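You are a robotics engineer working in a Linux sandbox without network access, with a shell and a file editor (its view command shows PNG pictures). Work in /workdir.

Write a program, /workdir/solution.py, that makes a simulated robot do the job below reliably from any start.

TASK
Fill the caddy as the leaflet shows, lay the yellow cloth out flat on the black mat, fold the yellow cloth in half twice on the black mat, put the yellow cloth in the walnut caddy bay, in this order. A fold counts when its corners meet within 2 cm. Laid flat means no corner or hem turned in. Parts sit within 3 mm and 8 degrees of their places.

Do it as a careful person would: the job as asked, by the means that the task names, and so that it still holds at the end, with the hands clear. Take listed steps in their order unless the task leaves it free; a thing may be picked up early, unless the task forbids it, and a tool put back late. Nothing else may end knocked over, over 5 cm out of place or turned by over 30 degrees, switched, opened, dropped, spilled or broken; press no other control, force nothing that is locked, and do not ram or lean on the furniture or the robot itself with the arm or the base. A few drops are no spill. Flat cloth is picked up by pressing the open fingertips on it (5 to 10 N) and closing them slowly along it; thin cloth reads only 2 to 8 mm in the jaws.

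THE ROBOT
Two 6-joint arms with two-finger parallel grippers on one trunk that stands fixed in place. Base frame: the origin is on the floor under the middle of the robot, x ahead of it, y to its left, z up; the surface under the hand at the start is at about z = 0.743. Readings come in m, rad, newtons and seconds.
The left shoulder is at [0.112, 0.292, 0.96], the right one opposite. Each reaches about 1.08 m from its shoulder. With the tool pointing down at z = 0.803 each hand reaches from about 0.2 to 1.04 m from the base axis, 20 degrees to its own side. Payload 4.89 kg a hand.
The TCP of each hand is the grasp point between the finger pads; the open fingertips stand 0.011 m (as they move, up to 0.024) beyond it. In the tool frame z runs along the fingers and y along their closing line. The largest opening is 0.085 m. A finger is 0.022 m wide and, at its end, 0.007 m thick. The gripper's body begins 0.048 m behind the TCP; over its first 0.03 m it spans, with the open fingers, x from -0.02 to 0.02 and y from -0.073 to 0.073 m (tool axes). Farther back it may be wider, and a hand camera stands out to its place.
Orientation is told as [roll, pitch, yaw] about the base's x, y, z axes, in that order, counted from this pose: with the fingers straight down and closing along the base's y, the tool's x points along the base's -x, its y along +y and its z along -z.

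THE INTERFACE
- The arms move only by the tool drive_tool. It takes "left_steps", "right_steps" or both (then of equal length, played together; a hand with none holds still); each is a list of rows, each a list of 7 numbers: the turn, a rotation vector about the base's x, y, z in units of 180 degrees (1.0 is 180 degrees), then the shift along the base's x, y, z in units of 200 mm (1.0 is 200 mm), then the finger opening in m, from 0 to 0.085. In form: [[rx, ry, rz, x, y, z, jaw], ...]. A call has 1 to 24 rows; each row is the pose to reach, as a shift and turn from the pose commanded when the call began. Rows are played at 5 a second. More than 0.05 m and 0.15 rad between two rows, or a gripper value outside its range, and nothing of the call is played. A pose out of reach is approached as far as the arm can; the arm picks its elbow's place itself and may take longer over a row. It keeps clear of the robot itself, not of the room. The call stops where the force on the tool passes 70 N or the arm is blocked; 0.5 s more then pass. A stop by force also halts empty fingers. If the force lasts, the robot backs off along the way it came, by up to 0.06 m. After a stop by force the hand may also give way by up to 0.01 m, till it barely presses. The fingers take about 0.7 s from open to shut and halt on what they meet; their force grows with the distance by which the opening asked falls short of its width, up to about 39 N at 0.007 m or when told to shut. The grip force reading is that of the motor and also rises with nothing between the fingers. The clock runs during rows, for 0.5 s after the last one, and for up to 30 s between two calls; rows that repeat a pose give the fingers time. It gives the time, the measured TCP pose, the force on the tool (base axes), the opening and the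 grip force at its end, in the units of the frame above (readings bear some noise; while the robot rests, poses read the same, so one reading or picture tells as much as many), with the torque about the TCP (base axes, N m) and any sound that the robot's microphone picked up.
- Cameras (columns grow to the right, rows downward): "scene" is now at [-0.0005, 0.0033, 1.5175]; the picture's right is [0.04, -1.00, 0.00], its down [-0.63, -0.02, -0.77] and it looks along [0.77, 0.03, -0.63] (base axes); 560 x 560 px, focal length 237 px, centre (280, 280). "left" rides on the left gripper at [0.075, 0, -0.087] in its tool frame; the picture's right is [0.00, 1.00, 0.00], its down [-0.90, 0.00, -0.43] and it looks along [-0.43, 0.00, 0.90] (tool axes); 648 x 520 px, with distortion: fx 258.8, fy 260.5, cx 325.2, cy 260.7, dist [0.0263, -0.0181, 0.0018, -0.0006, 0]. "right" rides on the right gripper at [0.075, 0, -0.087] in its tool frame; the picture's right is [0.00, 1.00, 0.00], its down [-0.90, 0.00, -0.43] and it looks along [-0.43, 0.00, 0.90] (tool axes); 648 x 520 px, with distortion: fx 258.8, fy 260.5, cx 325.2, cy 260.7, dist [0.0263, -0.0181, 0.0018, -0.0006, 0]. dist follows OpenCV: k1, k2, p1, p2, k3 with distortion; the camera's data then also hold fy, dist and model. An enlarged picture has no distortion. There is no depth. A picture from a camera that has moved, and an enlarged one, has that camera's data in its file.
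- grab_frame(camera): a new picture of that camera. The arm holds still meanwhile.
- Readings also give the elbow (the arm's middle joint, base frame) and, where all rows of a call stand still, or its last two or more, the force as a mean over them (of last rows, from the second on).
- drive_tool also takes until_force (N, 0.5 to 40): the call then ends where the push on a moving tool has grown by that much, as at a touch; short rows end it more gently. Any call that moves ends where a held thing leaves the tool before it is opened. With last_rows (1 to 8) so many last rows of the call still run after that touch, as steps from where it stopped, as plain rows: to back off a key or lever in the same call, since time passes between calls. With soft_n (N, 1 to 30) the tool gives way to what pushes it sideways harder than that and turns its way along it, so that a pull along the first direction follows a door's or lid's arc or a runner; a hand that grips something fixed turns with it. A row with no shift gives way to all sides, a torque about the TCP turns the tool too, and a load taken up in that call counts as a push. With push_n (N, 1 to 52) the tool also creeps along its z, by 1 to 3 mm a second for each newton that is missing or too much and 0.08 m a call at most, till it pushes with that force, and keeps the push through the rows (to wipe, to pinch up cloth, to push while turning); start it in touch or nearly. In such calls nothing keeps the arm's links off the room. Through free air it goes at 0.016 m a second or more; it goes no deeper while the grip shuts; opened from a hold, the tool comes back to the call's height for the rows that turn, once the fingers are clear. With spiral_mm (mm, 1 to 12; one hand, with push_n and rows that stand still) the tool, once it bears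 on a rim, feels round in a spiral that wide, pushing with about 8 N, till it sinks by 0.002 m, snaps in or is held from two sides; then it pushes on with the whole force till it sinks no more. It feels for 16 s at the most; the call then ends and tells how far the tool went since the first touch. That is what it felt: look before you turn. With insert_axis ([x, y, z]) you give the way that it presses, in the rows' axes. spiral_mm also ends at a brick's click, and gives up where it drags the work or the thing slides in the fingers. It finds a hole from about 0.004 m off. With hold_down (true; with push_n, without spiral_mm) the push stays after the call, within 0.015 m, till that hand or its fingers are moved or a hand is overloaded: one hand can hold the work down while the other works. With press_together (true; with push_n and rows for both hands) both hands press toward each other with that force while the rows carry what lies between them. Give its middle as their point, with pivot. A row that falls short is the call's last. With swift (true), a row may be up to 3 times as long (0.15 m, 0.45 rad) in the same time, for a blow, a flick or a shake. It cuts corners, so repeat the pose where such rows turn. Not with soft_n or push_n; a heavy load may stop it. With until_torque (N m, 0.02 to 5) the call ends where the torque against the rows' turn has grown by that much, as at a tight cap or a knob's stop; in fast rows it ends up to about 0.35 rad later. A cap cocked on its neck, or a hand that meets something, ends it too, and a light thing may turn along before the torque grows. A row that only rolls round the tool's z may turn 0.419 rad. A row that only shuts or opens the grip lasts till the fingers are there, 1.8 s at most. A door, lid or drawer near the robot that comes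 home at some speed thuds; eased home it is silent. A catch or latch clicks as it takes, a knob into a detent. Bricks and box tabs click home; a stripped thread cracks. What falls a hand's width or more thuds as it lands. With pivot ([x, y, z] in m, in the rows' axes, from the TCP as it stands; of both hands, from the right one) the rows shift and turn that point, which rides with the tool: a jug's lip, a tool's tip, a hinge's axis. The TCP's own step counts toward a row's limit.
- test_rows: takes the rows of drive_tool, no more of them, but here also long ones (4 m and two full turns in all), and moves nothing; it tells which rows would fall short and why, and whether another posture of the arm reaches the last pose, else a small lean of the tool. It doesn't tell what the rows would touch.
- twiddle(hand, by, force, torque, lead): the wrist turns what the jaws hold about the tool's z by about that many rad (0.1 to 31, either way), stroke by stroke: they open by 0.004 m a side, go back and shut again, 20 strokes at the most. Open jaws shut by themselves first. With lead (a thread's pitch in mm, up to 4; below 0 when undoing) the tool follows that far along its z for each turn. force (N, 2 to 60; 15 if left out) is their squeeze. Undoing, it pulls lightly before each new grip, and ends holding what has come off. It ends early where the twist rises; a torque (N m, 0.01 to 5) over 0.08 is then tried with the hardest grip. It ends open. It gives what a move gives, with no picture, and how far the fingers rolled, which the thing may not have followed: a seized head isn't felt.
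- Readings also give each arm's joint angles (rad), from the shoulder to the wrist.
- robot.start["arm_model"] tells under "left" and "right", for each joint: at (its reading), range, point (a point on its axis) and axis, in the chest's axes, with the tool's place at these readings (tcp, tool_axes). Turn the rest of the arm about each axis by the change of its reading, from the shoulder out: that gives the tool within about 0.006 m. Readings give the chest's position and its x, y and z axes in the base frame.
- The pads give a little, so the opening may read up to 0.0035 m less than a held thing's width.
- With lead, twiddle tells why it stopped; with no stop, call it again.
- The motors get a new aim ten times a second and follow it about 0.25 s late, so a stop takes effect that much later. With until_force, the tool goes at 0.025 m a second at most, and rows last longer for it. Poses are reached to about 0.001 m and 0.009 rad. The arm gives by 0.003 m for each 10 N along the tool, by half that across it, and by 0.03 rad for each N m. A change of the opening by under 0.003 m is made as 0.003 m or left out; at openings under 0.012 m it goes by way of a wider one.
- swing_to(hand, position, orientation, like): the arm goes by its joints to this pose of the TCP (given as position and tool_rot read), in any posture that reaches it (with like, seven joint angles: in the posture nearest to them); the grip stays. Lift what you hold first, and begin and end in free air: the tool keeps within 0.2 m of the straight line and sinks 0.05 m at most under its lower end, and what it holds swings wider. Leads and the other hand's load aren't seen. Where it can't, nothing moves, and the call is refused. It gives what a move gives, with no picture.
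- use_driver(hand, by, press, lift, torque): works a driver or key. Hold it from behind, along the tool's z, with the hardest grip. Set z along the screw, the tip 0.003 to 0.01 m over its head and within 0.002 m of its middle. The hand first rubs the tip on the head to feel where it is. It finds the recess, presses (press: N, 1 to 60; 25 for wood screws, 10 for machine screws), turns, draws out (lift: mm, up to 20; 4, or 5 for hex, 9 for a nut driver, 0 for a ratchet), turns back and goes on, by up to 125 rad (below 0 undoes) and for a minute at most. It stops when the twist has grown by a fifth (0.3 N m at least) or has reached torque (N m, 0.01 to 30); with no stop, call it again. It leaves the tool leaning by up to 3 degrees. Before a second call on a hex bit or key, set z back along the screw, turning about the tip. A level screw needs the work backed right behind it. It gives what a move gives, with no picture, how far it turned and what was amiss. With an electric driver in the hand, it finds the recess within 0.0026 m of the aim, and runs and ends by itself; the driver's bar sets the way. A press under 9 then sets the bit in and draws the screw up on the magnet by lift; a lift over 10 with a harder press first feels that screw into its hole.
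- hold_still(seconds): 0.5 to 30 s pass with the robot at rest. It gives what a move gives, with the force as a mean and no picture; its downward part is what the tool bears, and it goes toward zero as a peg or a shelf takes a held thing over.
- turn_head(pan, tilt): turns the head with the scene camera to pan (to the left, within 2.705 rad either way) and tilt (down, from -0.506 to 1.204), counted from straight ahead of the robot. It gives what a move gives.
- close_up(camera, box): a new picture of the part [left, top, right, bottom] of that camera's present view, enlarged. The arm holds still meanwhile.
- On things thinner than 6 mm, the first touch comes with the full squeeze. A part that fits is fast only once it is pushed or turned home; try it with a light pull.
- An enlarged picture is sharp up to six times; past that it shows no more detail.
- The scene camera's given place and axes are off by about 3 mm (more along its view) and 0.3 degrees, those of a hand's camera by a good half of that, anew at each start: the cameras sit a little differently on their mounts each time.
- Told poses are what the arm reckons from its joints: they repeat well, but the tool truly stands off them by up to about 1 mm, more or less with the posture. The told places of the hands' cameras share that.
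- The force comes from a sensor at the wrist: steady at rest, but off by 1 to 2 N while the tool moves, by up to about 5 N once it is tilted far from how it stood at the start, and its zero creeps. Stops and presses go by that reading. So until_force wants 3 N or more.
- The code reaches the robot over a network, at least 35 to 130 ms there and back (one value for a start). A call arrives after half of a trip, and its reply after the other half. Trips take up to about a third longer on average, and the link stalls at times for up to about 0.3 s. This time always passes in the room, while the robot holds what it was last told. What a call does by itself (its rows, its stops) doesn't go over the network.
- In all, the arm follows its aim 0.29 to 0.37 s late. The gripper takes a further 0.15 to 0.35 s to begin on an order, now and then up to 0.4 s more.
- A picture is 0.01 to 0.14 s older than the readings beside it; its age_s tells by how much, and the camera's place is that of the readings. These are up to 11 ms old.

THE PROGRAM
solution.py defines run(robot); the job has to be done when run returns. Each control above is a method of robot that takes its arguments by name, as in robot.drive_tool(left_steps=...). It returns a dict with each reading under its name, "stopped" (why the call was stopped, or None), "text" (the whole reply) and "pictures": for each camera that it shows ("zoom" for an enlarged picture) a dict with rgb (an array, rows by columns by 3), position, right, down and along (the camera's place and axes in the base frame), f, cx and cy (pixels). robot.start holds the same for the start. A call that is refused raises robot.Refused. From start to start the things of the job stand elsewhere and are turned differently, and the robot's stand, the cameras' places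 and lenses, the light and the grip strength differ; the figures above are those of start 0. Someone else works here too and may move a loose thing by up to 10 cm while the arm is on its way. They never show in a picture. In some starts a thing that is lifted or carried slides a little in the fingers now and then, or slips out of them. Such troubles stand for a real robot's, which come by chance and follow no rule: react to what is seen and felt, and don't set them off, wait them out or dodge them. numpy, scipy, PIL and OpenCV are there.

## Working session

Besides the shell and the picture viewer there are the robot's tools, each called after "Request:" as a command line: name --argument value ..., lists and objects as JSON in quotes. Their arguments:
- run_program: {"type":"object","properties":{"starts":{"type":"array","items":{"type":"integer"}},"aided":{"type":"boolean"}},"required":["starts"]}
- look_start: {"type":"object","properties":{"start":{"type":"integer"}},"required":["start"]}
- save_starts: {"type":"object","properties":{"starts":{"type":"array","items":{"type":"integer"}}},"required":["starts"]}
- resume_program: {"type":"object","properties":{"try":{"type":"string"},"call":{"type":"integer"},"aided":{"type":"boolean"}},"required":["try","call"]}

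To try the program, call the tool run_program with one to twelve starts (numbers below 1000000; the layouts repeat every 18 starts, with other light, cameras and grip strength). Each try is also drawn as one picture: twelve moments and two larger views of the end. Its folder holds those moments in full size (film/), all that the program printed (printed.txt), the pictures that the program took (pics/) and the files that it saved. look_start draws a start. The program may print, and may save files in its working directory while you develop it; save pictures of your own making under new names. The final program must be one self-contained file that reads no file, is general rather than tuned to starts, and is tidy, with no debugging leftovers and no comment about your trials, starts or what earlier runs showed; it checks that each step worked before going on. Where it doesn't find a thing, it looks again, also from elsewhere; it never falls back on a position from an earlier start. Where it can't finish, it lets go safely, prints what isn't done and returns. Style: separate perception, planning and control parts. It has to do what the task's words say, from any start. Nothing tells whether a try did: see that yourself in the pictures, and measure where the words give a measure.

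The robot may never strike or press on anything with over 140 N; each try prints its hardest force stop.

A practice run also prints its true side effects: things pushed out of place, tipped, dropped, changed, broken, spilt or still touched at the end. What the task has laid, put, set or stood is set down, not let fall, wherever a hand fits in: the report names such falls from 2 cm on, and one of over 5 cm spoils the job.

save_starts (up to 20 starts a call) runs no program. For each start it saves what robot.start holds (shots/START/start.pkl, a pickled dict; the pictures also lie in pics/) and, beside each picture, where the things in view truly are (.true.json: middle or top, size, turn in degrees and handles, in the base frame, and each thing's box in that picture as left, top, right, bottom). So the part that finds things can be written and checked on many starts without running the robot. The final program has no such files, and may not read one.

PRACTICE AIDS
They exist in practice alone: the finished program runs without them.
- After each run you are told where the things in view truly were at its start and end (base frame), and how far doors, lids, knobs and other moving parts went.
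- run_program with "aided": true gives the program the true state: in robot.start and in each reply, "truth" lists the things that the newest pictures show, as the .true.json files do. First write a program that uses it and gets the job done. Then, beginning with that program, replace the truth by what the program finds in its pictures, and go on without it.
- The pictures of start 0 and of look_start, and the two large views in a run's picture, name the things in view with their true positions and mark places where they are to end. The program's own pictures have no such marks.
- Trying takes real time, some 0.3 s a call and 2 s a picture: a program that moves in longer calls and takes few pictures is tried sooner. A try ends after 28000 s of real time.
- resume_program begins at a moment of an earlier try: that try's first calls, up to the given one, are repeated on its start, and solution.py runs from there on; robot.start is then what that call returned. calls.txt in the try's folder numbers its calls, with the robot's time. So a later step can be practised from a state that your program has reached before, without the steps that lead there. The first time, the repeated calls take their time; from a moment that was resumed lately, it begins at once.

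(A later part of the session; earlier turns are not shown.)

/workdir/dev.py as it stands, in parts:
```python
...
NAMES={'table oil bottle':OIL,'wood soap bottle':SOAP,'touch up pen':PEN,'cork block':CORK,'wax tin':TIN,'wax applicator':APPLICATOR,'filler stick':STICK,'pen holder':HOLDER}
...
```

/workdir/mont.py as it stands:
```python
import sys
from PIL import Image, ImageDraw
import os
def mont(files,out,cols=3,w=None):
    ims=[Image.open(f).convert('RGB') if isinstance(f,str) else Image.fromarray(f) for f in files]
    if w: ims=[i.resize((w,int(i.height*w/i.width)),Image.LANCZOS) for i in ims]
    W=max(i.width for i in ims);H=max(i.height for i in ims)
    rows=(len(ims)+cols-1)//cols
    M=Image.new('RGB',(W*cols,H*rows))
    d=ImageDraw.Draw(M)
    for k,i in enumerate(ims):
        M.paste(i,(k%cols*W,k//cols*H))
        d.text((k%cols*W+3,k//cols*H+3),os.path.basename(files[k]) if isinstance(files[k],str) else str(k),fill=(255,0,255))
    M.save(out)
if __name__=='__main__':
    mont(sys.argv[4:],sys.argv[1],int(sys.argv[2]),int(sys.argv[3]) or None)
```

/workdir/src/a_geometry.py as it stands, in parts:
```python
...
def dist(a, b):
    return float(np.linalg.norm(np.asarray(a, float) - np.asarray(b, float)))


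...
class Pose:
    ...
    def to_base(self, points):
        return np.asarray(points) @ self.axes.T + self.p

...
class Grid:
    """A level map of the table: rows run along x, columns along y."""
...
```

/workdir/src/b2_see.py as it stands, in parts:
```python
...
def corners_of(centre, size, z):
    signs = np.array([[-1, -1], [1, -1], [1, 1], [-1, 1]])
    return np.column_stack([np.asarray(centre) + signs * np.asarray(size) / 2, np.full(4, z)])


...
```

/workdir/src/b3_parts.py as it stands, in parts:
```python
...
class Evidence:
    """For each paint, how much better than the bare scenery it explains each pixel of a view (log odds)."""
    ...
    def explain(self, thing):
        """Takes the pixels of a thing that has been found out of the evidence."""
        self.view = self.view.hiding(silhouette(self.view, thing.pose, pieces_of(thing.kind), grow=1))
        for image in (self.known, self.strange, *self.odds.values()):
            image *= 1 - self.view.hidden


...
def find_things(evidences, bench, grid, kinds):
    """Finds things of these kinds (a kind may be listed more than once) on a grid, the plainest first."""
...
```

```bash
cd /workdir && ls -d runs/01[0-3]*; for r in runs/013_start*; do echo "== $r $(wc -l < $r/calls.txt) calls; $(tail -1 $r/calls.txt | cut -c1-80)"; grep -E "STOP|slid.: (np.)?True|survey.*LYING|plan.: None" $r/log.txt | grep -v "push on\|grown\|touch" | cut -c1-260 | head -12; done
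```

```text
runs/010_start4
runs/010_start7
runs/010_start8
runs/010_start9
runs/011_start0
runs/011_start1
runs/011_start6
runs/011_start9
runs/012_start0
runs/012_start22
runs/012_start6
runs/012_start9
runs/013_start0
runs/013_start13
runs/013_start22
runs/013_start35
runs/013_start6
runs/013_start9
== runs/013_start0 437 calls; 437 773.2 s grab_frame
#51 drive_tool real 1.3 t=96.8 {'until_force': 3.5} | left n=15 [0.6325, -0.0155, 0.7961] [-0.002, 0.0, -1.306] w=0.0334 g=36.7 F=[-0.3, 0.3, 0.7] STOP stopped in row 6 (left hand): the force on the tool changed by as much as was asked; the c EXTRA {'stopped i
#72 drive_tool real 3.5 t=132.8 {'until_force': 4} | right n=16 [0.7841, -0.2303, 0.8111] [-0.002, 0.0, 0.52] w=0.0331 g=37.5 F=[-0.2, -0.2, 0.5] STOP stopped in row 16 (right hand): the force on the tool changed by as much as was asked; the EXTRA {'stopped in
#90 drive_tool real 1.5 t=164.5 {'until_force': 3.5} | left n=15 [0.6333, -0.0163, 0.7892] [-0.011, 0.0, 0.002] w=0.0277 g=37.5 F=[0.0, 0.1, 1.0] STOP stopped in row 6 (left hand): the force on the tool changed by as much as was asked; the c EXTRA {'stopped in
#110 drive_tool real 5.0 t=200.8 {'until_force': 4} | right n=16 [0.7859, -0.2856, 0.8043] [0.0, -0.002, 1.04] w=0.0277 g=37.6 F=[0.8, -0.6, 0.4] STOP stopped in row 15 (right hand): the force on the tool changed by as much as was asked; the EXTRA {'stopped in
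#129 drive_tool real 2.0 t=233.8 {'until_force': 3.5} | left n=15 [0.633, -0.0158, 0.7872] [-0.009, 0.0, -0.52] w=0.022 g=37.4 F=[0.4, -0.2, 1.0] STOP stopped in row 6 (left hand): the force on the tool changed by as much as was asked; the c EXTRA {'stopped in
#151 drive_tool real 3.9 t=270.5 {'until_force': 4} | right n=16 [0.7903, -0.3812, 0.8021] [0.002, -0.002, -1.571] w=0.022 g=37.1 F=[0.5, -0.3, 1.0] STOP stopped in row 16 (right hand): the force on the tool changed by as much as was asked; the EXTRA {'stopped
#171 drive_tool real 2.0 t=304.4 {'until_force': 3.5} | left n=15 [0.6337, -0.0157, 0.8233] [-0.001, 0.002, 0.256] w=0.0144 g=38.6 F=[0.4, 0.4, 0.5] STOP stopped in row 6 (left hand): the force on the tool changed by as much as was asked; the c EXTRA {'stopped
#192 drive_tool real 5.1 t=339.7 {'until_force': 4} | right n=16 [0.7912, -0.3334, 0.8387] [-0.004, -0.002, 0.517] w=0.0141 g=38.4 F=[0.5, 0.2, 0.1] STOP stopped in row 15 (right hand): the force on the tool changed by as much as was asked; the EXTRA {'stopped
#212 drive_tool real 2.5 t=373.1 {'until_force': 3.5} | left n=15 [0.6337, -0.0161, 0.795] [0.003, -0.002, 0.262] w=0.0251 g=37.4 F=[0.7, 0.2, 1.2] STOP stopped in row 6 (left hand): the force on the tool changed by as much as was asked; the c EXTRA {'stopped 
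#234 drive_tool real 4.2 t=408.9 {'until_force': 4} | right n=16 [0.7346, -0.2854, 0.8095] [-0.005, -0.002, 0.515] w=0.0251 g=38.1 F=[0.1, 0.4, 0.5] STOP stopped in row 15 (right hand): the force on the tool changed by as much as was asked; the EXTRA {'stopped
#246 drive_tool real 2.1 t=429.8 {} | left n=11 [0.6615, 0.0588, 0.808] [0.011, -0.007, 0.004] w=0.0133 g=2.3 F=[0.1, -0.3, 0.2] STOP stopped in row 8 (left hand): the held thing left the tool; the commanded pose is now the  EXTRA {'stopped in row 8 (left hand
#291 drive_tool real 5.3 t=519.5 {'until_force': 4} | right n=16 [0.7351, -0.2284, 0.7983] [0.003, -0.005, 0.519] w=0.0452 g=37.4 F=[0.3, -0.3, 0.3] STOP stopped in row 16 (right hand): the force on the tool changed by as much as was asked; the EXTRA {'stopped
== runs/013_start13 428 calls; 428 821.0 s grab_frame
#76 drive_tool real 1.9 t=151.5 {'until_force': 3.5} | left n=15 [0.6318, 0.0356, 0.7961] [0.002, 0.0, 0.267] w=0.0335 g=19.9 F=[0.1, -0.3, 0.7] STOP stopped in row 6 (left hand): the force on the tool changed by as much as was asked; the c EXTRA {'stopped in 
#95 drive_tool real 3.2 t=185.2 {'until_force': 4} | right n=16 [0.785, -0.1796, 0.8109] [-0.002, 0.003, 0.522] w=0.0335 g=20.5 F=[-0.8, -0.2, 1.2] STOP stopped in row 16 (right hand): the force on the tool changed by as much as was asked; the EXTRA {'stopped 
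#112 drive_tool real 1.8 t=215.1 {'until_force': 3.5} | left n=15 [0.6309, 0.0343, 0.7898] [-0.004, 0.007, 0.527] w=0.0275 g=20.1 F=[0.1, -0.2, 0.7] STOP stopped in row 6 (left hand): the force on the tool changed by as much as was asked; the c EXTRA {'stopped
#134 drive_tool real 4.5 t=252.7 {'until_force': 4} | right n=16 [0.7871, -0.2342, 0.8045] [-0.005, -0.002, 1.054] w=0.0275 g=20.1 F=[-0.2, -0.3, 1.7] STOP stopped in row 16 (right hand): the force on the tool changed by as much as was asked; the EXTRA {'stopp
#151 drive_tool real 1.8 t=283.0 {'until_force': 3.5} | left n=15 [0.6322, 0.0353, 0.787] [0.004, -0.002, -1.047] w=0.0219 g=20.7 F=[0.1, -0.4, 1.0] STOP stopped in row 7 (left hand): the force on the tool changed by as much as was asked; the c EXTRA {'stopped
#166 drive_tool real 4.1 t=310.2 {} | right n=19 [0.6811, -0.3318, 0.8358] [-0.002, 0.004, 0.003] w=0.0175 g=1.9 F=[-0.4, -0.3, 0.5] STOP stopped in row 15 (right hand): the held thing left the tool; the commanded pose is now th EXTRA {'stopped in row 15 (righ
#236 drive_tool real 4.4 t=453.8 {'until_force': 4} | right n=16 [0.7902, -0.3309, 0.8017] [0.0, 0.0, -1.565] w=0.0219 g=20.6 F=[-0.2, -0.1, 1.1] STOP stopped in row 16 (right hand): the force on the tool changed by as much as was asked; the EXTRA {'stopped in
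#256 drive_tool real 2.3 t=487.1 {'until_force': 3.5} | left n=15 [0.6304, 0.0348, 0.8229] [0.003, 0.002, 0.263] w=0.0143 g=20.4 F=[0.0, 0.1, 0.9] STOP stopped in row 7 (left hand): the force on the tool changed by as much as was asked; the c EXTRA {'stopped i
#268 drive_tool real 2.1 t=509.4 {} | right n=17 [0.6129, -0.161, 0.873] [-0.007, -0.007, 0.522] w=0.0 g=16.5 F=[-0.4, -0.7, 0.1] STOP stopped in row 7 (right hand): the held thing left the tool; the commanded pose is now the EXTRA {'stopped in row 7 (right ha
>> plan {'name': 'pen', 'plan': None}
== runs/013_start22 402 calls; 402 707.9 s grab_frame
#51 drive_tool real 1.3 t=96.4 {'until_force': 3.5} | left n=15 [0.7313, 0.0341, 0.7961] [0.007, 0.014, 0.258] w=0.0335 g=42.8 F=[-0.2, 0.3, 0.4] STOP stopped in row 6 (left hand): the force on the tool changed by as much as was asked; the c EXTRA {'stopped in
#70 drive_tool real 3.0 t=131.2 {'until_force': 4} | right n=16 [0.8845, -0.179, 0.8117] [0.0, 0.0, 0.527] w=0.0335 g=42.9 F=[0.2, -0.4, 1.3] STOP stopped in row 16 (right hand): the force on the tool changed by as much as was asked; the EXTRA {'stopped in row
#90 drive_tool real 1.4 t=168.8 {'until_force': 3.5} | left n=15 [0.7302, 0.034, 0.7889] [-0.002, -0.117, 0.255] w=0.0276 g=41.3 F=[0.5, -0.2, 1.0] STOP stopped in row 6 (left hand): the force on the tool changed by as much as was asked; the c EXTRA {'stopped 
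#107 drive_tool real 3.3 t=201.8 {'until_force': 4} | right n=16 [0.8874, -0.2348, 0.8048] [0.003, 0.0, 1.044] w=0.0276 g=42.3 F=[0.6, -0.4, 0.6] STOP stopped in row 16 (right hand): the force on the tool changed by as much as was asked; the EXTRA {'stopped in
#127 drive_tool real 1.6 t=237.4 {'until_force': 3.5} | left n=15 [0.7324, 0.0341, 0.7875] [-0.005, -0.004, -1.047] w=0.022 g=42.9 F=[0.1, -0.4, 1.5] STOP stopped in row 7 (left hand): the force on the tool changed by as much as was asked; the c EXTRA {'stoppe
#144 drive_tool real 3.5 t=270.6 {'until_force': 4} | right n=16 [0.8904, -0.3315, 0.7988] [-0.011, 0.002, -0.003] w=0.0499 g=42.4 F=[0.2, -0.2, 1.4] STOP stopped in row 16 (right hand): the force on the tool changed by as much as was asked; the EXTRA {'stoppe
#163 drive_tool real 2.1 t=303.2 {'until_force': 3.5} | left n=15 [0.7316, 0.0341, 0.8231] [0.0, 0.002, 0.264] w=0.0143 g=38.2 F=[0.2, -0.6, 1.1] STOP stopped in row 7 (left hand): the force on the tool changed by as much as was asked; the c EXTRA {'stopped in
#182 drive_tool real 5.2 t=338.0 {'until_force': 4} | right n=16 [0.891, -0.2829, 0.838] [0.004, 0.002, 0.517] w=0.0139 g=43.9 F=[0.3, -0.6, 1.0] STOP stopped in row 16 (right hand): the force on the tool changed by as much as was asked; the EXTRA {'stopped in
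#198 drive_tool real 1.8 t=366.7 {'until_force': 3.5} | left n=15 [0.7249, 0.0346, 0.7934] [0.002, -0.616, 0.019] w=0.0251 g=41.3 F=[0.2, 0.9, 0.7] STOP stopped in row 7 (left hand): the force on the tool changed by as much as was asked; the c EXTRA {'stopped 
#220 drive_tool real 4.7 t=402.7 {'until_force': 4} | right n=16 [0.8341, -0.2356, 0.8102] [0.002, 0.007, 0.529] w=0.0251 g=42.4 F=[0.6, -0.1, 1.0] STOP stopped in row 15 (right hand): the force on the tool changed by as much as was asked; the EXTRA {'stopped 
#239 drive_tool real 2.7 t=432.7 {'until_force': 3.5} | left n=15 [0.7323, 0.034, 0.7832] [-0.002, 0.0, -0.005] w=0.0453 g=42.2 F=[-0.1, 0.0, 1.0] STOP stopped in row 7 (left hand): the force on the tool changed by as much as was asked; the c EXTRA {'stopped i
#257 drive_tool real 5.2 t=466.9 {'until_force': 4} | right n=16 [0.835, -0.1776, 0.7984] [0.004, 0.0, 0.509] w=0.0453 g=42.8 F=[1.3, -0.4, 0.5] STOP stopped in row 16 (right hand): the force on the tool changed by as much as was asked; the EXTRA {'stopped in 
== runs/013_start35 310 calls; 310 537.8 s grab_frame
#53 drive_tool real 3.1 t=98.4 {'until_force': 4} | right n=16 [0.634, -0.2794, 0.8104] [-0.003, 0.007, 0.78] w=0.0336 g=25.0 F=[0.4, -0.1, 0.8] STOP stopped in row 16 (right hand): the force on the tool changed by as much as was asked; the EXTRA {'stopped in 
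#71 drive_tool real 1.3 t=131.2 {'until_force': 3.5} | left n=15 [0.4812, -0.0637, 0.7893] [-0.009, 0.0, 0.269] w=0.0276 g=24.2 F=[0.3, 0.0, 1.2] STOP stopped in row 6 (left hand): the force on the tool changed by as much as was asked; the c EXTRA {'stopped in
#92 drive_tool real 3.3 t=167.6 {'until_force': 4} | right n=16 [0.6365, -0.335, 0.8044] [0.009, 0.0, 1.038] w=0.0276 g=24.5 F=[1.3, -0.2, 1.9] STOP stopped in row 15 (right hand): the force on the tool changed by as much as was asked; the EXTRA {'stopped in r
#111 drive_tool real 3.1 t=202.0 {'until_force': 4} | right n=16 [0.6402, -0.4317, 0.8018] [0.007, -0.004, 1.575] w=0.0221 g=24.5 F=[0.5, 0.4, 1.0] STOP stopped in row 15 (right hand): the force on the tool changed by as much as was asked; the EXTRA {'stopped 
#131 drive_tool real 1.6 t=234.5 {'until_force': 3.5} | left n=15 [0.4798, -0.065, 0.8235] [-0.002, -0.011, 0.265] w=0.0145 g=25.9 F=[0.2, 0.0, 1.6] STOP stopped in row 7 (left hand): the force on the tool changed by as much as was asked; the c EXTRA {'stopped
#150 drive_tool real 4.3 t=267.5 {'until_force': 4} | right n=16 [0.6404, -0.3842, 0.838] [-0.002, -0.002, 0.517] w=0.014 g=26.6 F=[0.3, 0.6, 1.6] STOP stopped in row 16 (right hand): the force on the tool changed by as much as was asked; the EXTRA {'stopped i
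#171 drive_tool real 3.8 t=303.3 {'until_force': 4} | right n=16 [0.5831, -0.3364, 0.809] [0.001, -0.115, 0.524] w=0.0253 g=25.0 F=[0.6, 0.2, 1.9] STOP stopped in row 15 (right hand): the force on the tool changed by as much as was asked; the EXTRA {'stopped i
#190 drive_tool real 2.2 t=334.5 {'until_force': 3.5} | left n=15 [0.4814, -0.0644, 0.7839] [0.005, 0.0, 0.0] w=0.0453 g=24.6 F=[0.0, -0.6, 1.3] STOP stopped in row 6 (left hand): the force on the tool changed by as much as was asked; the c EXTRA {'stopped in 
#210 drive_tool real 5.1 t=370.2 {'until_force': 4} | right n=16 [0.5842, -0.2791, 0.7984] [0.005, -0.002, 0.504] w=0.0453 g=24.2 F=[0.0, 0.9, 0.8] STOP stopped in row 16 (right hand): the force on the tool changed by as much as was asked; the EXTRA {'stopped 
#229 drive_tool real 4.3 t=404.6 {'until_force': 4} | right n=16 [0.58, -0.3799, 0.8061] [-0.002, 0.005, 0.003] w=0.0129 g=23.9 F=[-0.2, 0.2, 1.0] STOP stopped in row 16 (right hand): the force on the tool changed by as much as was asked; the EXTRA {'stopped i
#245 drive_tool real 1.6 t=431.0 {'until_force': 3.5} | left n=15 [0.4808, -0.0649, 0.791] [0.014, -0.004, -0.527] w=0.0129 g=23.8 F=[0.3, -0.3, 1.6] STOP stopped in row 7 (left hand): the force on the tool changed by as much as was asked; the c EXTRA {'stoppe
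#267 drive_tool real 2.1 t=466.8 {'until_force': 4} | right n=16 [0.5808, -0.4132, 0.8209] [-0.003, 0.014, 1.562] w=0.0131 g=24.1 F=[-0.4, 0.4, 0.6] STOP stopped in row 6 (right hand): the force on the tool changed by as much as was asked; the  EXTRA {'stopped
== runs/013_start6 441 calls; 441 774.1 s grab_frame
>> 0 survey filler stick LYING [0.8426 0.4639 0.7465] 1041 1.47 0.86 true-est [ 1.4  0.1 -0.5] tilt 90 yaw 6.0 (est 96)
>> 1 survey filler stick LYING [0.8429 0.4639 0.7465] 354 1.4 0.86 true-est [ 1.1  0.1 -0.5] tilt 90 yaw 6.0 (est 96)
>> 2 survey filler stick LYING [0.8424 0.4644 0.7465] 565 1.54 0.87 true-est [ 1.6 -0.4 -0.5] tilt 90 yaw 6.0 (est 96)
#100 drive_tool real 1.6 t=206.5 {'until_force': 3.5} | left n=15 [0.6809, -0.0655, 0.7961] [0.002, 0.007, 0.264] w=0.0335 g=29.0 F=[0.4, -0.1, 1.1] STOP stopped in row 7 (left hand): the force on the tool changed by as much as was asked; the c EXTRA {'stopped
#120 drive_tool real 4.0 t=240.7 {'until_force': 4} | right n=16 [0.8343, -0.2809, 0.8105] [0.007, -0.003, 0.262] w=0.0335 g=29.4 F=[-0.8, -0.5, 1.3] STOP stopped in row 16 (right hand): the force on the tool changed by as much as was asked; the EXTRA {'stoppe
#140 drive_tool real 2.0 t=274.5 {'until_force': 3.5} | left n=15 [0.6803, -0.0651, 0.7887] [0.005, -0.005, 0.0] w=0.0281 g=28.5 F=[0.1, -0.1, 1.0] STOP stopped in row 7 (left hand): the force on the tool changed by as much as was asked; the c EXTRA {'stopped 
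#160 drive_tool real 3.5 t=310.7 {'until_force': 4} | right n=16 [0.8376, -0.3361, 0.8047] [0.007, 0.01, 1.06] w=0.0281 g=28.9 F=[-0.8, -0.4, 0.9] STOP stopped in row 16 (right hand): the force on the tool changed by as much as was asked; the EXTRA {'stopped i
#180 drive_tool real 2.3 t=346.1 {'until_force': 3.5} | left n=15 [0.679, -0.0656, 0.7866] [-0.009, -0.257, 0.019] w=0.022 g=28.5 F=[0.4, 0.0, 0.6] STOP stopped in row 7 (left hand): the force on the tool changed by as much as was asked; the c EXTRA {'stopped 
#199 drive_tool real 4.7 t=379.3 {'until_force': 4} | right n=16 [0.8408, -0.433, 0.8017] [-0.006, 0.002, -1.555] w=0.022 g=29.2 F=[0.1, 0.2, 0.2] STOP stopped in row 16 (right hand): the force on the tool changed by as much as was asked; the EXTRA {'stopped i
#216 drive_tool real 2.5 t=409.5 {'until_force': 3.5} | left n=15 [0.679, -0.0651, 0.8227] [-0.002, -0.122, -0.005] w=0.0144 g=26.2 F=[0.0, 0.1, 0.9] STOP stopped in row 8 (left hand): the force on the tool changed by as much as was asked; the c EXTRA {'stoppe
#236 drive_tool real 5.4 t=443.1 {'until_force': 4} | right n=16 [0.8413, -0.3845, 0.8382] [-0.007, 0.002, 0.26] w=0.0144 g=29.6 F=[-0.6, 0.1, 0.5] STOP stopped in row 16 (right hand): the force on the tool changed by as much as was asked; the EXTRA {'stopped 
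#254 drive_tool real 2.0 t=472.9 {'until_force': 3.5} | left n=15 [0.6807, -0.0655, 0.7951] [0.002, -0.007, 0.527] w=0.0252 g=29.0 F=[0.2, -0.6, 1.0] STOP stopped in row 7 (left hand): the force on the tool changed by as much as was asked; the c EXTRA {'stoppe
== runs/013_start9 382 calls; 382 665.6 s grab_frame
#51 drive_tool real 1.5 t=96.0 {'until_force': 3.5} | left n=15 [0.7811, -0.0132, 0.7962] [-0.012, -0.128, -0.011] w=0.0336 g=23.8 F=[-0.1, 0.3, 1.6] STOP stopped in row 7 (left hand): the force on the tool changed by as much as was asked; the c EXTRA {'stoppe
#70 drive_tool real 3.1 t=130.5 {'until_force': 4} | right n=16 [0.9344, -0.2291, 0.8109] [-0.002, -0.005, 0.267] w=0.0336 g=23.5 F=[0.1, -0.1, 0.1] STOP stopped in row 16 (right hand): the force on the tool changed by as much as was asked; the EXTRA {'stopped
#90 drive_tool real 1.5 t=166.8 {'until_force': 3.5} | left n=15 [0.7811, -0.0145, 0.7896] [0.0, -0.003, 0.255] w=0.0276 g=23.9 F=[0.3, -0.7, 0.9] STOP stopped in row 7 (left hand): the force on the tool changed by as much as was asked; the c EXTRA {'stopped i
#112 drive_tool real 3.1 t=205.7 {'until_force': 4} | right n=16 [0.9359, -0.2868, 0.804] [-0.002, 0.005, 1.049] w=0.0276 g=24.1 F=[-0.3, -0.1, 0.6] STOP stopped in row 16 (right hand): the force on the tool changed by as much as was asked; the EXTRA {'stopped
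#128 drive_tool real 1.5 t=234.0 {'until_force': 3.5} | left n=15 [0.7781, -0.0117, 0.7833] [0.0, -0.494, -0.527] w=0.0512 g=24.6 F=[-0.5, -0.7, 0.9] STOP stopped in row 7 (left hand): the force on the tool changed by as much as was asked; the c EXTRA {'stoppe
#147 drive_tool real 3.2 t=267.6 {'until_force': 4} | right n=16 [0.9407, -0.3818, 0.8017] [-0.002, -0.006, 1.566] w=0.022 g=24.0 F=[0.6, -0.3, 0.7] STOP stopped in row 16 (right hand): the force on the tool changed by as much as was asked; the EXTRA {'stopped
#167 drive_tool real 2.4 t=303.6 {'until_force': 3.5} | left n=15 [0.7804, -0.0137, 0.823] [-0.004, -0.232, -0.007] w=0.0144 g=24.3 F=[-0.1, 0.0, 1.3] STOP stopped in row 8 (left hand): the force on the tool changed by as much as was asked; the c EXTRA {'stopp
#186 drive_tool real 5.2 t=337.0 {'until_force': 4} | right n=16 [0.9409, -0.3341, 0.8377] [0.007, 0.002, 0.26] w=0.0144 g=24.9 F=[0.0, -0.4, 0.3] STOP stopped in row 16 (right hand): the force on the tool changed by as much as was asked; the EXTRA {'stopped i
#203 drive_tool real 1.6 t=365.5 {'until_force': 3.5} | left n=15 [0.7809, -0.0141, 0.7947] [0.007, -0.002, -0.012] w=0.0252 g=24.5 F=[-0.3, 0.0, 0.8] STOP stopped in row 6 (left hand): the force on the tool changed by as much as was asked; the c EXTRA {'stopp
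#225 drive_tool real 2.8 t=399.2 {'until_force': 4} | right n=16 [0.8843, -0.2854, 0.8236] [0.006, 0.002, 0.258] w=0.0248 g=24.7 F=[0.1, 0.0, -0.9] STOP stopped in row 7 (right hand): the force on the tool changed by as much as was asked; the  EXTRA {'stopped 
#245 drive_tool real 1.9 t=432.0 {'until_force': 3.5} | left n=15 [0.7804, -0.0141, 0.7832] [-0.005, 0.007, 0.0] w=0.0448 g=24.0 F=[0.0, -0.5, 0.1] STOP stopped in row 6 (left hand): the force on the tool changed by as much as was asked; the c EXTRA {'stopped 
#267 drive_tool real 4.5 t=470.1 {'until_force': 4} | right n=16 [0.8851, -0.2288, 0.7994] [0.0, -0.004, 0.26] w=0.0452 g=24.2 F=[0.3, 0.0, 0.7] STOP stopped in row 16 (right hand): the force on the tool changed by as much as was asked; the EXTRA {'stopped in 
```

```bash
cd /workdir && cat > pl.py <<'E'
"""compact account of the parts stage of runs"""
import sys,re,glob
for r in sorted(sum((glob.glob('runs/'+a+'*') for a in sys.argv[1:]),[])):
    out=[]; n=0; t=0
    for l in open(r+'/log.txt'):
        m=re.match(r'#(\d+) \S+ real \S+ t=(\S+)',l)
        if m:
            n=int(m[1]); t=m[2] if m[2]!='None' else t
            if 'held thing left' in l and re.search(r'g=([\d.]+)',l): out.append(f'<LEFT@{n} r{re.search(r"row (\d+)",l)[1]}/{re.search(r" n=(\d+)",l)[1]}>')
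            elif 'STOP' in l and 'as much as was asked' not in l: out.append(f'<STOP@{n} {l.split("STOP")[1][18:70]}>')
        if l.startswith('>> plan'):
            m=re.search(r"'name': '(\w+)[^']*', 'plan': (?:\('(\w)\w+', (\w)\w+, (?:np.float64\()?([\d.]+))?",l); out.append(f' {m[1]}:{m[2] or "NONE"}{"h" if m[3]=="T" else ""}'+(f'({m[4]})' if m[4] and float(m[4])>1 else ''))
        if l.startswith('>> inhand') and re.search(r"slid': (np.)?True",l): out.append('<slid>')
        if l.startswith('>> push'): out.append('<push>')
        if l.startswith('>> spiral'): out.append('<spiral>')
        if l.startswith('>> caddy') and 'None' in l: out.append('<nocaddy>')
        if re.match(r'>> \d+ survey',l):
            k=l.split()[1]
            if not out or not out[-1].startswith(f'[S{k}'): out.append(f'[S{k}@{n}:0]')
            out[-1]=f'[S{k}@{n}:{int(out[-1].split(":")[1][:-1])+1}]'
        if l.startswith('>> filled'): out.append(f' FILLED@{n} t={t} '+l[9:].strip()); break
    print(r[5:],''.join(out))
E
python pl.py 012 013
```

```text
Traceback (most recent call last):
  File "/workdir/pl.py", line 12, in <module>
    m=re.search(r"'name': '(\w+)[^']*', 'plan': (?:\('(\w)\w+', (\w)\w+, (?:np.float64\()?([\d.]+))?",l); out.append(f' {m[1]}:{m[2] or "NONE"}{"h" if m[3]=="T" else ""}'+(f'({m[4]})' if m[4] and float(m[4])>1 else ''))
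                                                                                                                         ~^^^
TypeError: 'NoneType' object is not subscriptable
```

```bash
cd /workdir && sed -i "s/if l.startswith('>> plan'):/if l.startswith(\">> plan {'name\"):/" pl.py && python pl.py 013; python pl.py 012 2>&1 | tail -5
```

```text
013_start0 [S0@35:10] oil:l oil:rh soap:l soap:rh cork:l cork:rh pen:l pen:rh applicator:l applicator:rh wax:l<LEFT@246 r8/11>[S33@275:5] wax:rh filler:l<LEFT@306 r13/18>[S39@335:4] filler:rh filler:l filler:rh<push> filler:l filler:rh
013_start13 [S0@35:9][S1@61:10] oil:l oil:rh soap:l soap:rh cork:l cork:rh<LEFT@166 r15/19>[S19@195:7][S20@221:8] cork:rh pen:l pen:rh<LEFT@268 r7/17>[S29@297:6][S30@323:6][S31@349:6] pen:NONE[S32@375:6][S33@401:6][S34@427:6]
013_start22 [S0@35:10] oil:l oil:rh soap:l soap:rh cork:l cork:rh pen:l pen:rh applicator:l(1.34) applicator:rh wax:l wax:rh filler:l filler:rh filler:l filler:rh filler:l filler:rh<slid> filler:rh
013_start35 [S0@35:10] oil:rh soap:l soap:rh cork:rh pen:l pen:rh applicator:rh wax:l wax:rh filler:rh filler:l filler:rh<push> filler:l filler:rh
013_start6 [S0@35:9][S1@61:9][S2@87:10] oil:l oil:rh soap:l soap:rh cork:l cork:rh pen:l pen:rh applicator:l applicator:rh wax:l wax:rh filler:l filler:rh filler:l filler:rh filler:l(1.78)<slid> filler:rh<push>
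013_start9 [S0@35:10] oil:l oil:rh soap:l soap:rh cork:l(1.2) cork:rh pen:l pen:rh applicator:l applicator:rh<push> wax:l wax:rh filler:l filler:rh filler:l filler:rh filler:l filler:rh
Traceback (most recent call last):
  File "/workdir/pl.py", line 12, in <module>
    m=re.search(r"'name': '(\w+)[^']*', 'plan': (?:\('(\w)\w+', (\w)\w+, (?:np.float64\()?([\d.]+))?",l); out.append(f' {m[1]}:{m[2] or "NONE"}{"h" if m[3]=="T" else ""}'+(f'({m[4]})' if m[4] and float(m[4])>1 else ''))
                                                                                                                         ~^^^
TypeError: 'NoneType' object is not subscriptable
```

```bash
cd /workdir && ls t_*.py; ls runs/01[0-3]*/n*survey.pkl | wc -l; grep -h " close " runs/01[0-3]*/log.txt | python -c "
import sys,re,numpy as np
L=[]
for l in sys.stdin:
    m=re.search(r'close (.*?) (up|LYING) \[.*?\] (\S+) (\S+) (\S+) true-est \[(.*?)\]',l)
    if m:
        d=np.array(m[6].split(),float); L.append((m[1],float(m[5]),np.linalg.norm(d)))
        if np.linalg.norm(d)>3: print(l[:150].strip())
for k in sorted(set(a for a,_,_ in L)): print(k,np.percentile([s for a,s,_ in L if a==k],[0,10,50]).round(2),len([1 for a,s,_ in L if a==k]))
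"; grep -h " survey " runs/013*/log.txt | python -c "
import sys,re,numpy as np
L=[]
for l in sys.stdin:
    m=re.search(r'survey (.*?) (up|LYING) \[.*?\] (\S+) (\S+) (\S+) true-est \[(.*?)\]',l)
    if m: L.append((m[1],float(m[4]),float(m[5]),np.linalg.norm(np.array(m[6].split(),float))))
for k in sorted(set(a[0] for a in L)):
    A=np.array([a[1:] for a in L if a[0]==k]); print(k,len(A),'quality',np.percentile(A[:,0],[0,50]).round(2),'share',np.percentile(A[:,1],[0,10,50]).round(2),'err max',A[:,2].max().round(1))
"
```

```text
t_arm.py
t_band.py
t_bias.py
t_body.py
t_cal.py
t_cal2.py
t_col.py
t_dark.py
t_fc.py
t_find.py
t_find2.py
t_fold.py
t_hand.py
t_j.py
t_learn.py
t_p.py
t_plan.py
t_rel.py
t_rng.py
t_sc.py
t_sq.py
t_st.py
t_stat.py
t_sv.py
t_tab.py
t_tex.py
t_top.py
t_top2.py
t_v.py
t_w.py
t_x.py
t_z.py
95
applicator [0.54 0.62 0.72] 9
cork block [0.55 0.65 0.89] 12
filler stick [0.61 0.69 0.78] 30
oil bottle [0.82 0.82 0.88] 11
pen [0.54 0.61 0.75] 12
soap bottle [0.68 0.7  0.77] 12
wax tin [0.49 0.55 0.62] 10
applicator 15 quality [1.7 2.3] share [0.44 0.55 0.6 ] err max 2.0
cork block 11 quality [2.11 2.37] share [0.69 0.73 0.79] err max 2.6
filler stick 57 quality [1.01 1.42] share [0.45 0.66 0.72] err max 2.0
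oil bottle 9 quality [1.53 1.65] share [0.56 0.57 0.6 ] err max 1.6
pen 11 quality [1.21 1.72] share [0.64 0.65 0.73] err max 2.6
pen holder 14 quality [2.3  2.56] share [0.77 0.77 0.84] err max 1.9
soap bottle 9 quality [1.65 2.4 ] share [0.52 0.56 0.58] err max 2.0
wax tin 16 quality [1. 2.] share [0.34 0.34 0.38] err max 2.0
```

```bash
cd /workdir && ls runs/013_start13/*survey.jpg | head -20 && python mont.py pics/m.png 3 430 runs/013_start13/n000_survey.jpg runs/013_start13/n019_survey.jpg runs/013_start13/n029_survey.jpg shots/0/pics/000_scene.png shots/8/pics/000_scene.png shots/13/pics/000_scene.png
```

```text
runs/013_start13/n000_survey.jpg
runs/013_start13/n001_survey.jpg
runs/013_start13/n019_survey.jpg
runs/013_start13/n020_survey.jpg
runs/013_start13/n029_survey.jpg
runs/013_start13/n030_survey.jpg
runs/013_start13/n031_survey.jpg
runs/013_start13/n032_survey.jpg
runs/013_start13/n033_survey.jpg
runs/013_start13/n034_survey.jpg
```

View /workdir/pics/m.png

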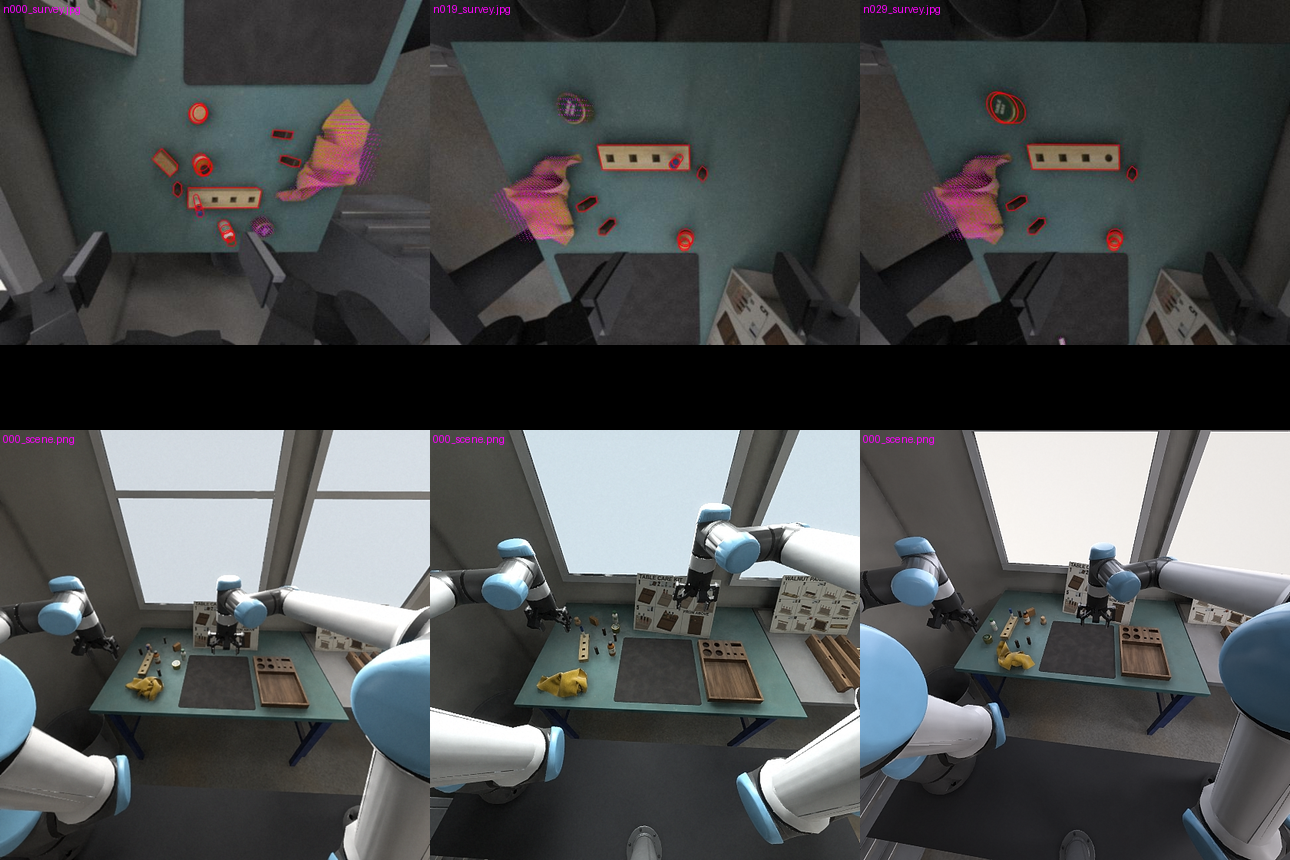

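```bash
cd /workdir && cp -r src src_bak_1630 && grep -n "def press_at" -B14 -A22 src/b9z_plan_cloth.py && cat > t_sv2.py <<'E'
"""all fitted candidates of saved surveys, true or false"""
import sys; from dev import *
import dev
def load(f):
    k,truth=pickle.load(open(f,'rb')); b=k['bench']; ev=[Evidence(v,b) for v in k['views']]
    for t,e in itertools.product(k.get('seated',[]),ev): e.explain(t)
    hands=HANDS if len(k['views'])>7 else [k['views'][1].camera]
    c=np.vstack([b.mat.to_base(corners_of((0.1,0.27*OUTWARD[h]),(0.7,0.7),TABLE_Z)) for h in hands])
    wanted=[h.kind for h in HOLES][len(k.get('seated',[])):]
    return k,truth,b,ev,Grid(c.min(0),c.max(0),0.004),wanted
if __name__=='__main__':
  fit0=dev.fit
  for f in sys.argv[1:]:
    k,truth,b,ev,grid,wanted=load(f); L=[]
    def fit1(t,*a,**kw):
        r=fit0(t,*a,**kw); L.append(r); return r
    dev.fit=fit1; t0=time.time()
    found=dev.find_things(ev,b,grid,wanted+[HOLDER])
    T=[t for t in truth if t['name'] in NAMES]
    s=''
    for r in L:
        d=min([dist(t['centre'],r.middle) for t in T if NAMES[t['name']].name==r.kind.name],default=1)
        acc=any(r is q for q in found)
        if (d>0.005 and r.share>0.2 and r.quality>0.3) or (d<=0.005 and (r.share<0.45 or r.quality<1)): s+=f" [{r.kind.name[:5]} {'u' if r.upright else 'l'} d{d*1000:.0f} q{r.quality:.2f} s{r.share:.2f}{' ACC' if acc else ''}]"
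    print(f[5:-11],f'{len(found)}/{len(wanted)+1} {time.time()-t0:.0f}s',s)
E
python t_sv2.py runs/013_start13/n0{00,01,19,29}_survey.pkl runs/013_start6/n00{0,1}_survey.pkl runs/013_start{0,22,35,9}/n000_survey.pkl
```

```text
274-
275-@dataclass
276-class Press:
277-    """Shut fingertips pressed on the cloth at a pose, over cloth this high, and drawn along by a shift.
278-
279-    The part of the shift that tautens the cloth comes first.
280-    """
281-    pose: Pose
282-    top: float
283-    shift: np.ndarray
284-    tautening: np.ndarray
285-    cost: float
286-
287-
288:def press_at(arm, obstacles, point, top, shift, tautening=(0.0, 0.0)):
289-    """The best way for a hand to press at a point under cloth this high, and to draw it by a shift; or None."""
290-    presses, shift = [], at_height(shift, 0.0)
291-    for yaw in bearing(shift) + np.arange(4) * np.pi / 2:
292-        ends = [fingertip_pose(arm, (point + share * shift)[:2], point[2], yaw, 0.0) for share in (0, 1)]
293-        if all(ends):
294-            share = int(strain(arm, ends[1]) > strain(arm, ends[0]))
295-            pose = ends[share].shifted(-share * shift)
296-            if all(room(arm, hand_body(0.0), pose.shifted(shift * k), obstacles) > 0.004 for k in (0, 1)):
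297-                facing = abs(np.cos(yaw - bearing(shift))) + 0.3 * np.sin(yaw) * np.sign(arm.base[1])
298-                presses.append(Press(pose, top, shift, at_height(tautening, 0.0), 3 * strain(arm, pose) + 0.3 * facing))
299-    return min(presses, key=lambda press: press.cost, default=None)
300-
301-
302-def press_near(arm, relief, obstacles, point, shift, tautening=(0.0, 0.0)):
303-    """The best way for a hand to press on the cloth just inside its edge near a point, and draw it by a shift; or None."""
304-    spots, way = Grid.around(point, 0.045, 0.002).points(0.0)[..., :2].reshape(-1, 2), unit(shift)
305-    under = footprints(spots, way, 0.0, 0.001)
306-    bites = relief.at(relief.mask, spots[:, None] + np.outer(np.arange(0.001, 0.06, 0.002), way)).sum(1) * 0.002
307-    tops = relief.at(cv2.dilate(relief.height, disc(2)), under).max((1, 2))
308-    costs = np.abs(bites - 0.013) / 0.008 + np.linalg.norm(spots - point, axis=1) / 0.02 + tops / 0.012
309-    costs[relief.at(relief.mask, under).min((1, 2)) < 0.5] = np.inf
310-    best = np.argmin(costs)
013_start13/n000 9/10 3s  [cork  l d2 q2.07 s0.41] [wax t u d1 q2.00 s0.33] [wax t l d5 q1.12 s0.32] [wax t u d1 q2.00 s0.33] [wax t l d5 q1.12 s0.32] [wax t u d1 q2.00 s0.33] [wax t l d5 q1.12 s0.32]
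013_start13/n001 10/10 5s  [cork  l d2 q2.22 s0.39] [wax t u d0 q2.04 s0.33] [wax t u d0 q2.04 s0.34 ACC] [wax t u d0 q2.04 s0.33] [wax t l d5 q1.15 s0.31]
013_start13/n019 7/8 4s  [cork  l d2 q2.42 s0.41] [wax t u d0 q1.98 s0.31] [wax t l d5 q1.14 s0.31] [wax t u d0 q1.98 s0.31] [wax t l d5 q1.14 s0.30] [wax t u d0 q1.98 s0.31] [wax t u d0 q1.98 s0.31] [wax t l d5 q1.14 s0.30] [wax t l d5 q1.14 s0.31]
013_start13/n029 6/7 3s  [wax t u d1 q2.00 s0.34 ACC]
013_start6/n000 9/10 3s  [pen h u d1000 q2.19 s0.76 ACC] [pen h u d1000 q2.19 s0.76] [pen h u d1000 q2.19 s0.76] [wax t u d1 q2.01 s0.44 ACC]
013_start6/n001 9/10 7s  [pen h u d1000 q2.25 s0.79 ACC] [pen h u d1000 q2.25 s0.79] [wax t u d1 q2.00 s0.40 ACC]
013_start0/n000 10/10 4s  [cork  l d2 q2.17 s0.40] [wax t u d2 q1.91 s0.40 ACC]
013_start22/n000 10/10 2s  [pen h u d1000 q2.33 s0.78 ACC] [pen h u d1000 q2.33 s0.78]
013_start35/n000 10/10 2s 
013_start9/n000 10/10 3s  [pen h u d1000 q2.38 s0.73 ACC] [pen h u d1000 q2.38 s0.73] [cork  l d2 q2.34 s0.39]
```

```bash
cd /workdir && grep -h ">> [012] survey" runs/013_start6/log.txt | cut -c1-75 | sort -k4,5 | awk '{print $2,$4,$5,$6,$7,$8,$9,$10,$11,$12,$13}' | column -c 200; python mont.py pics/m.png 2 600 runs/013_start6/n00[02]_survey.jpg
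```

```text
bash: column: command not found
```

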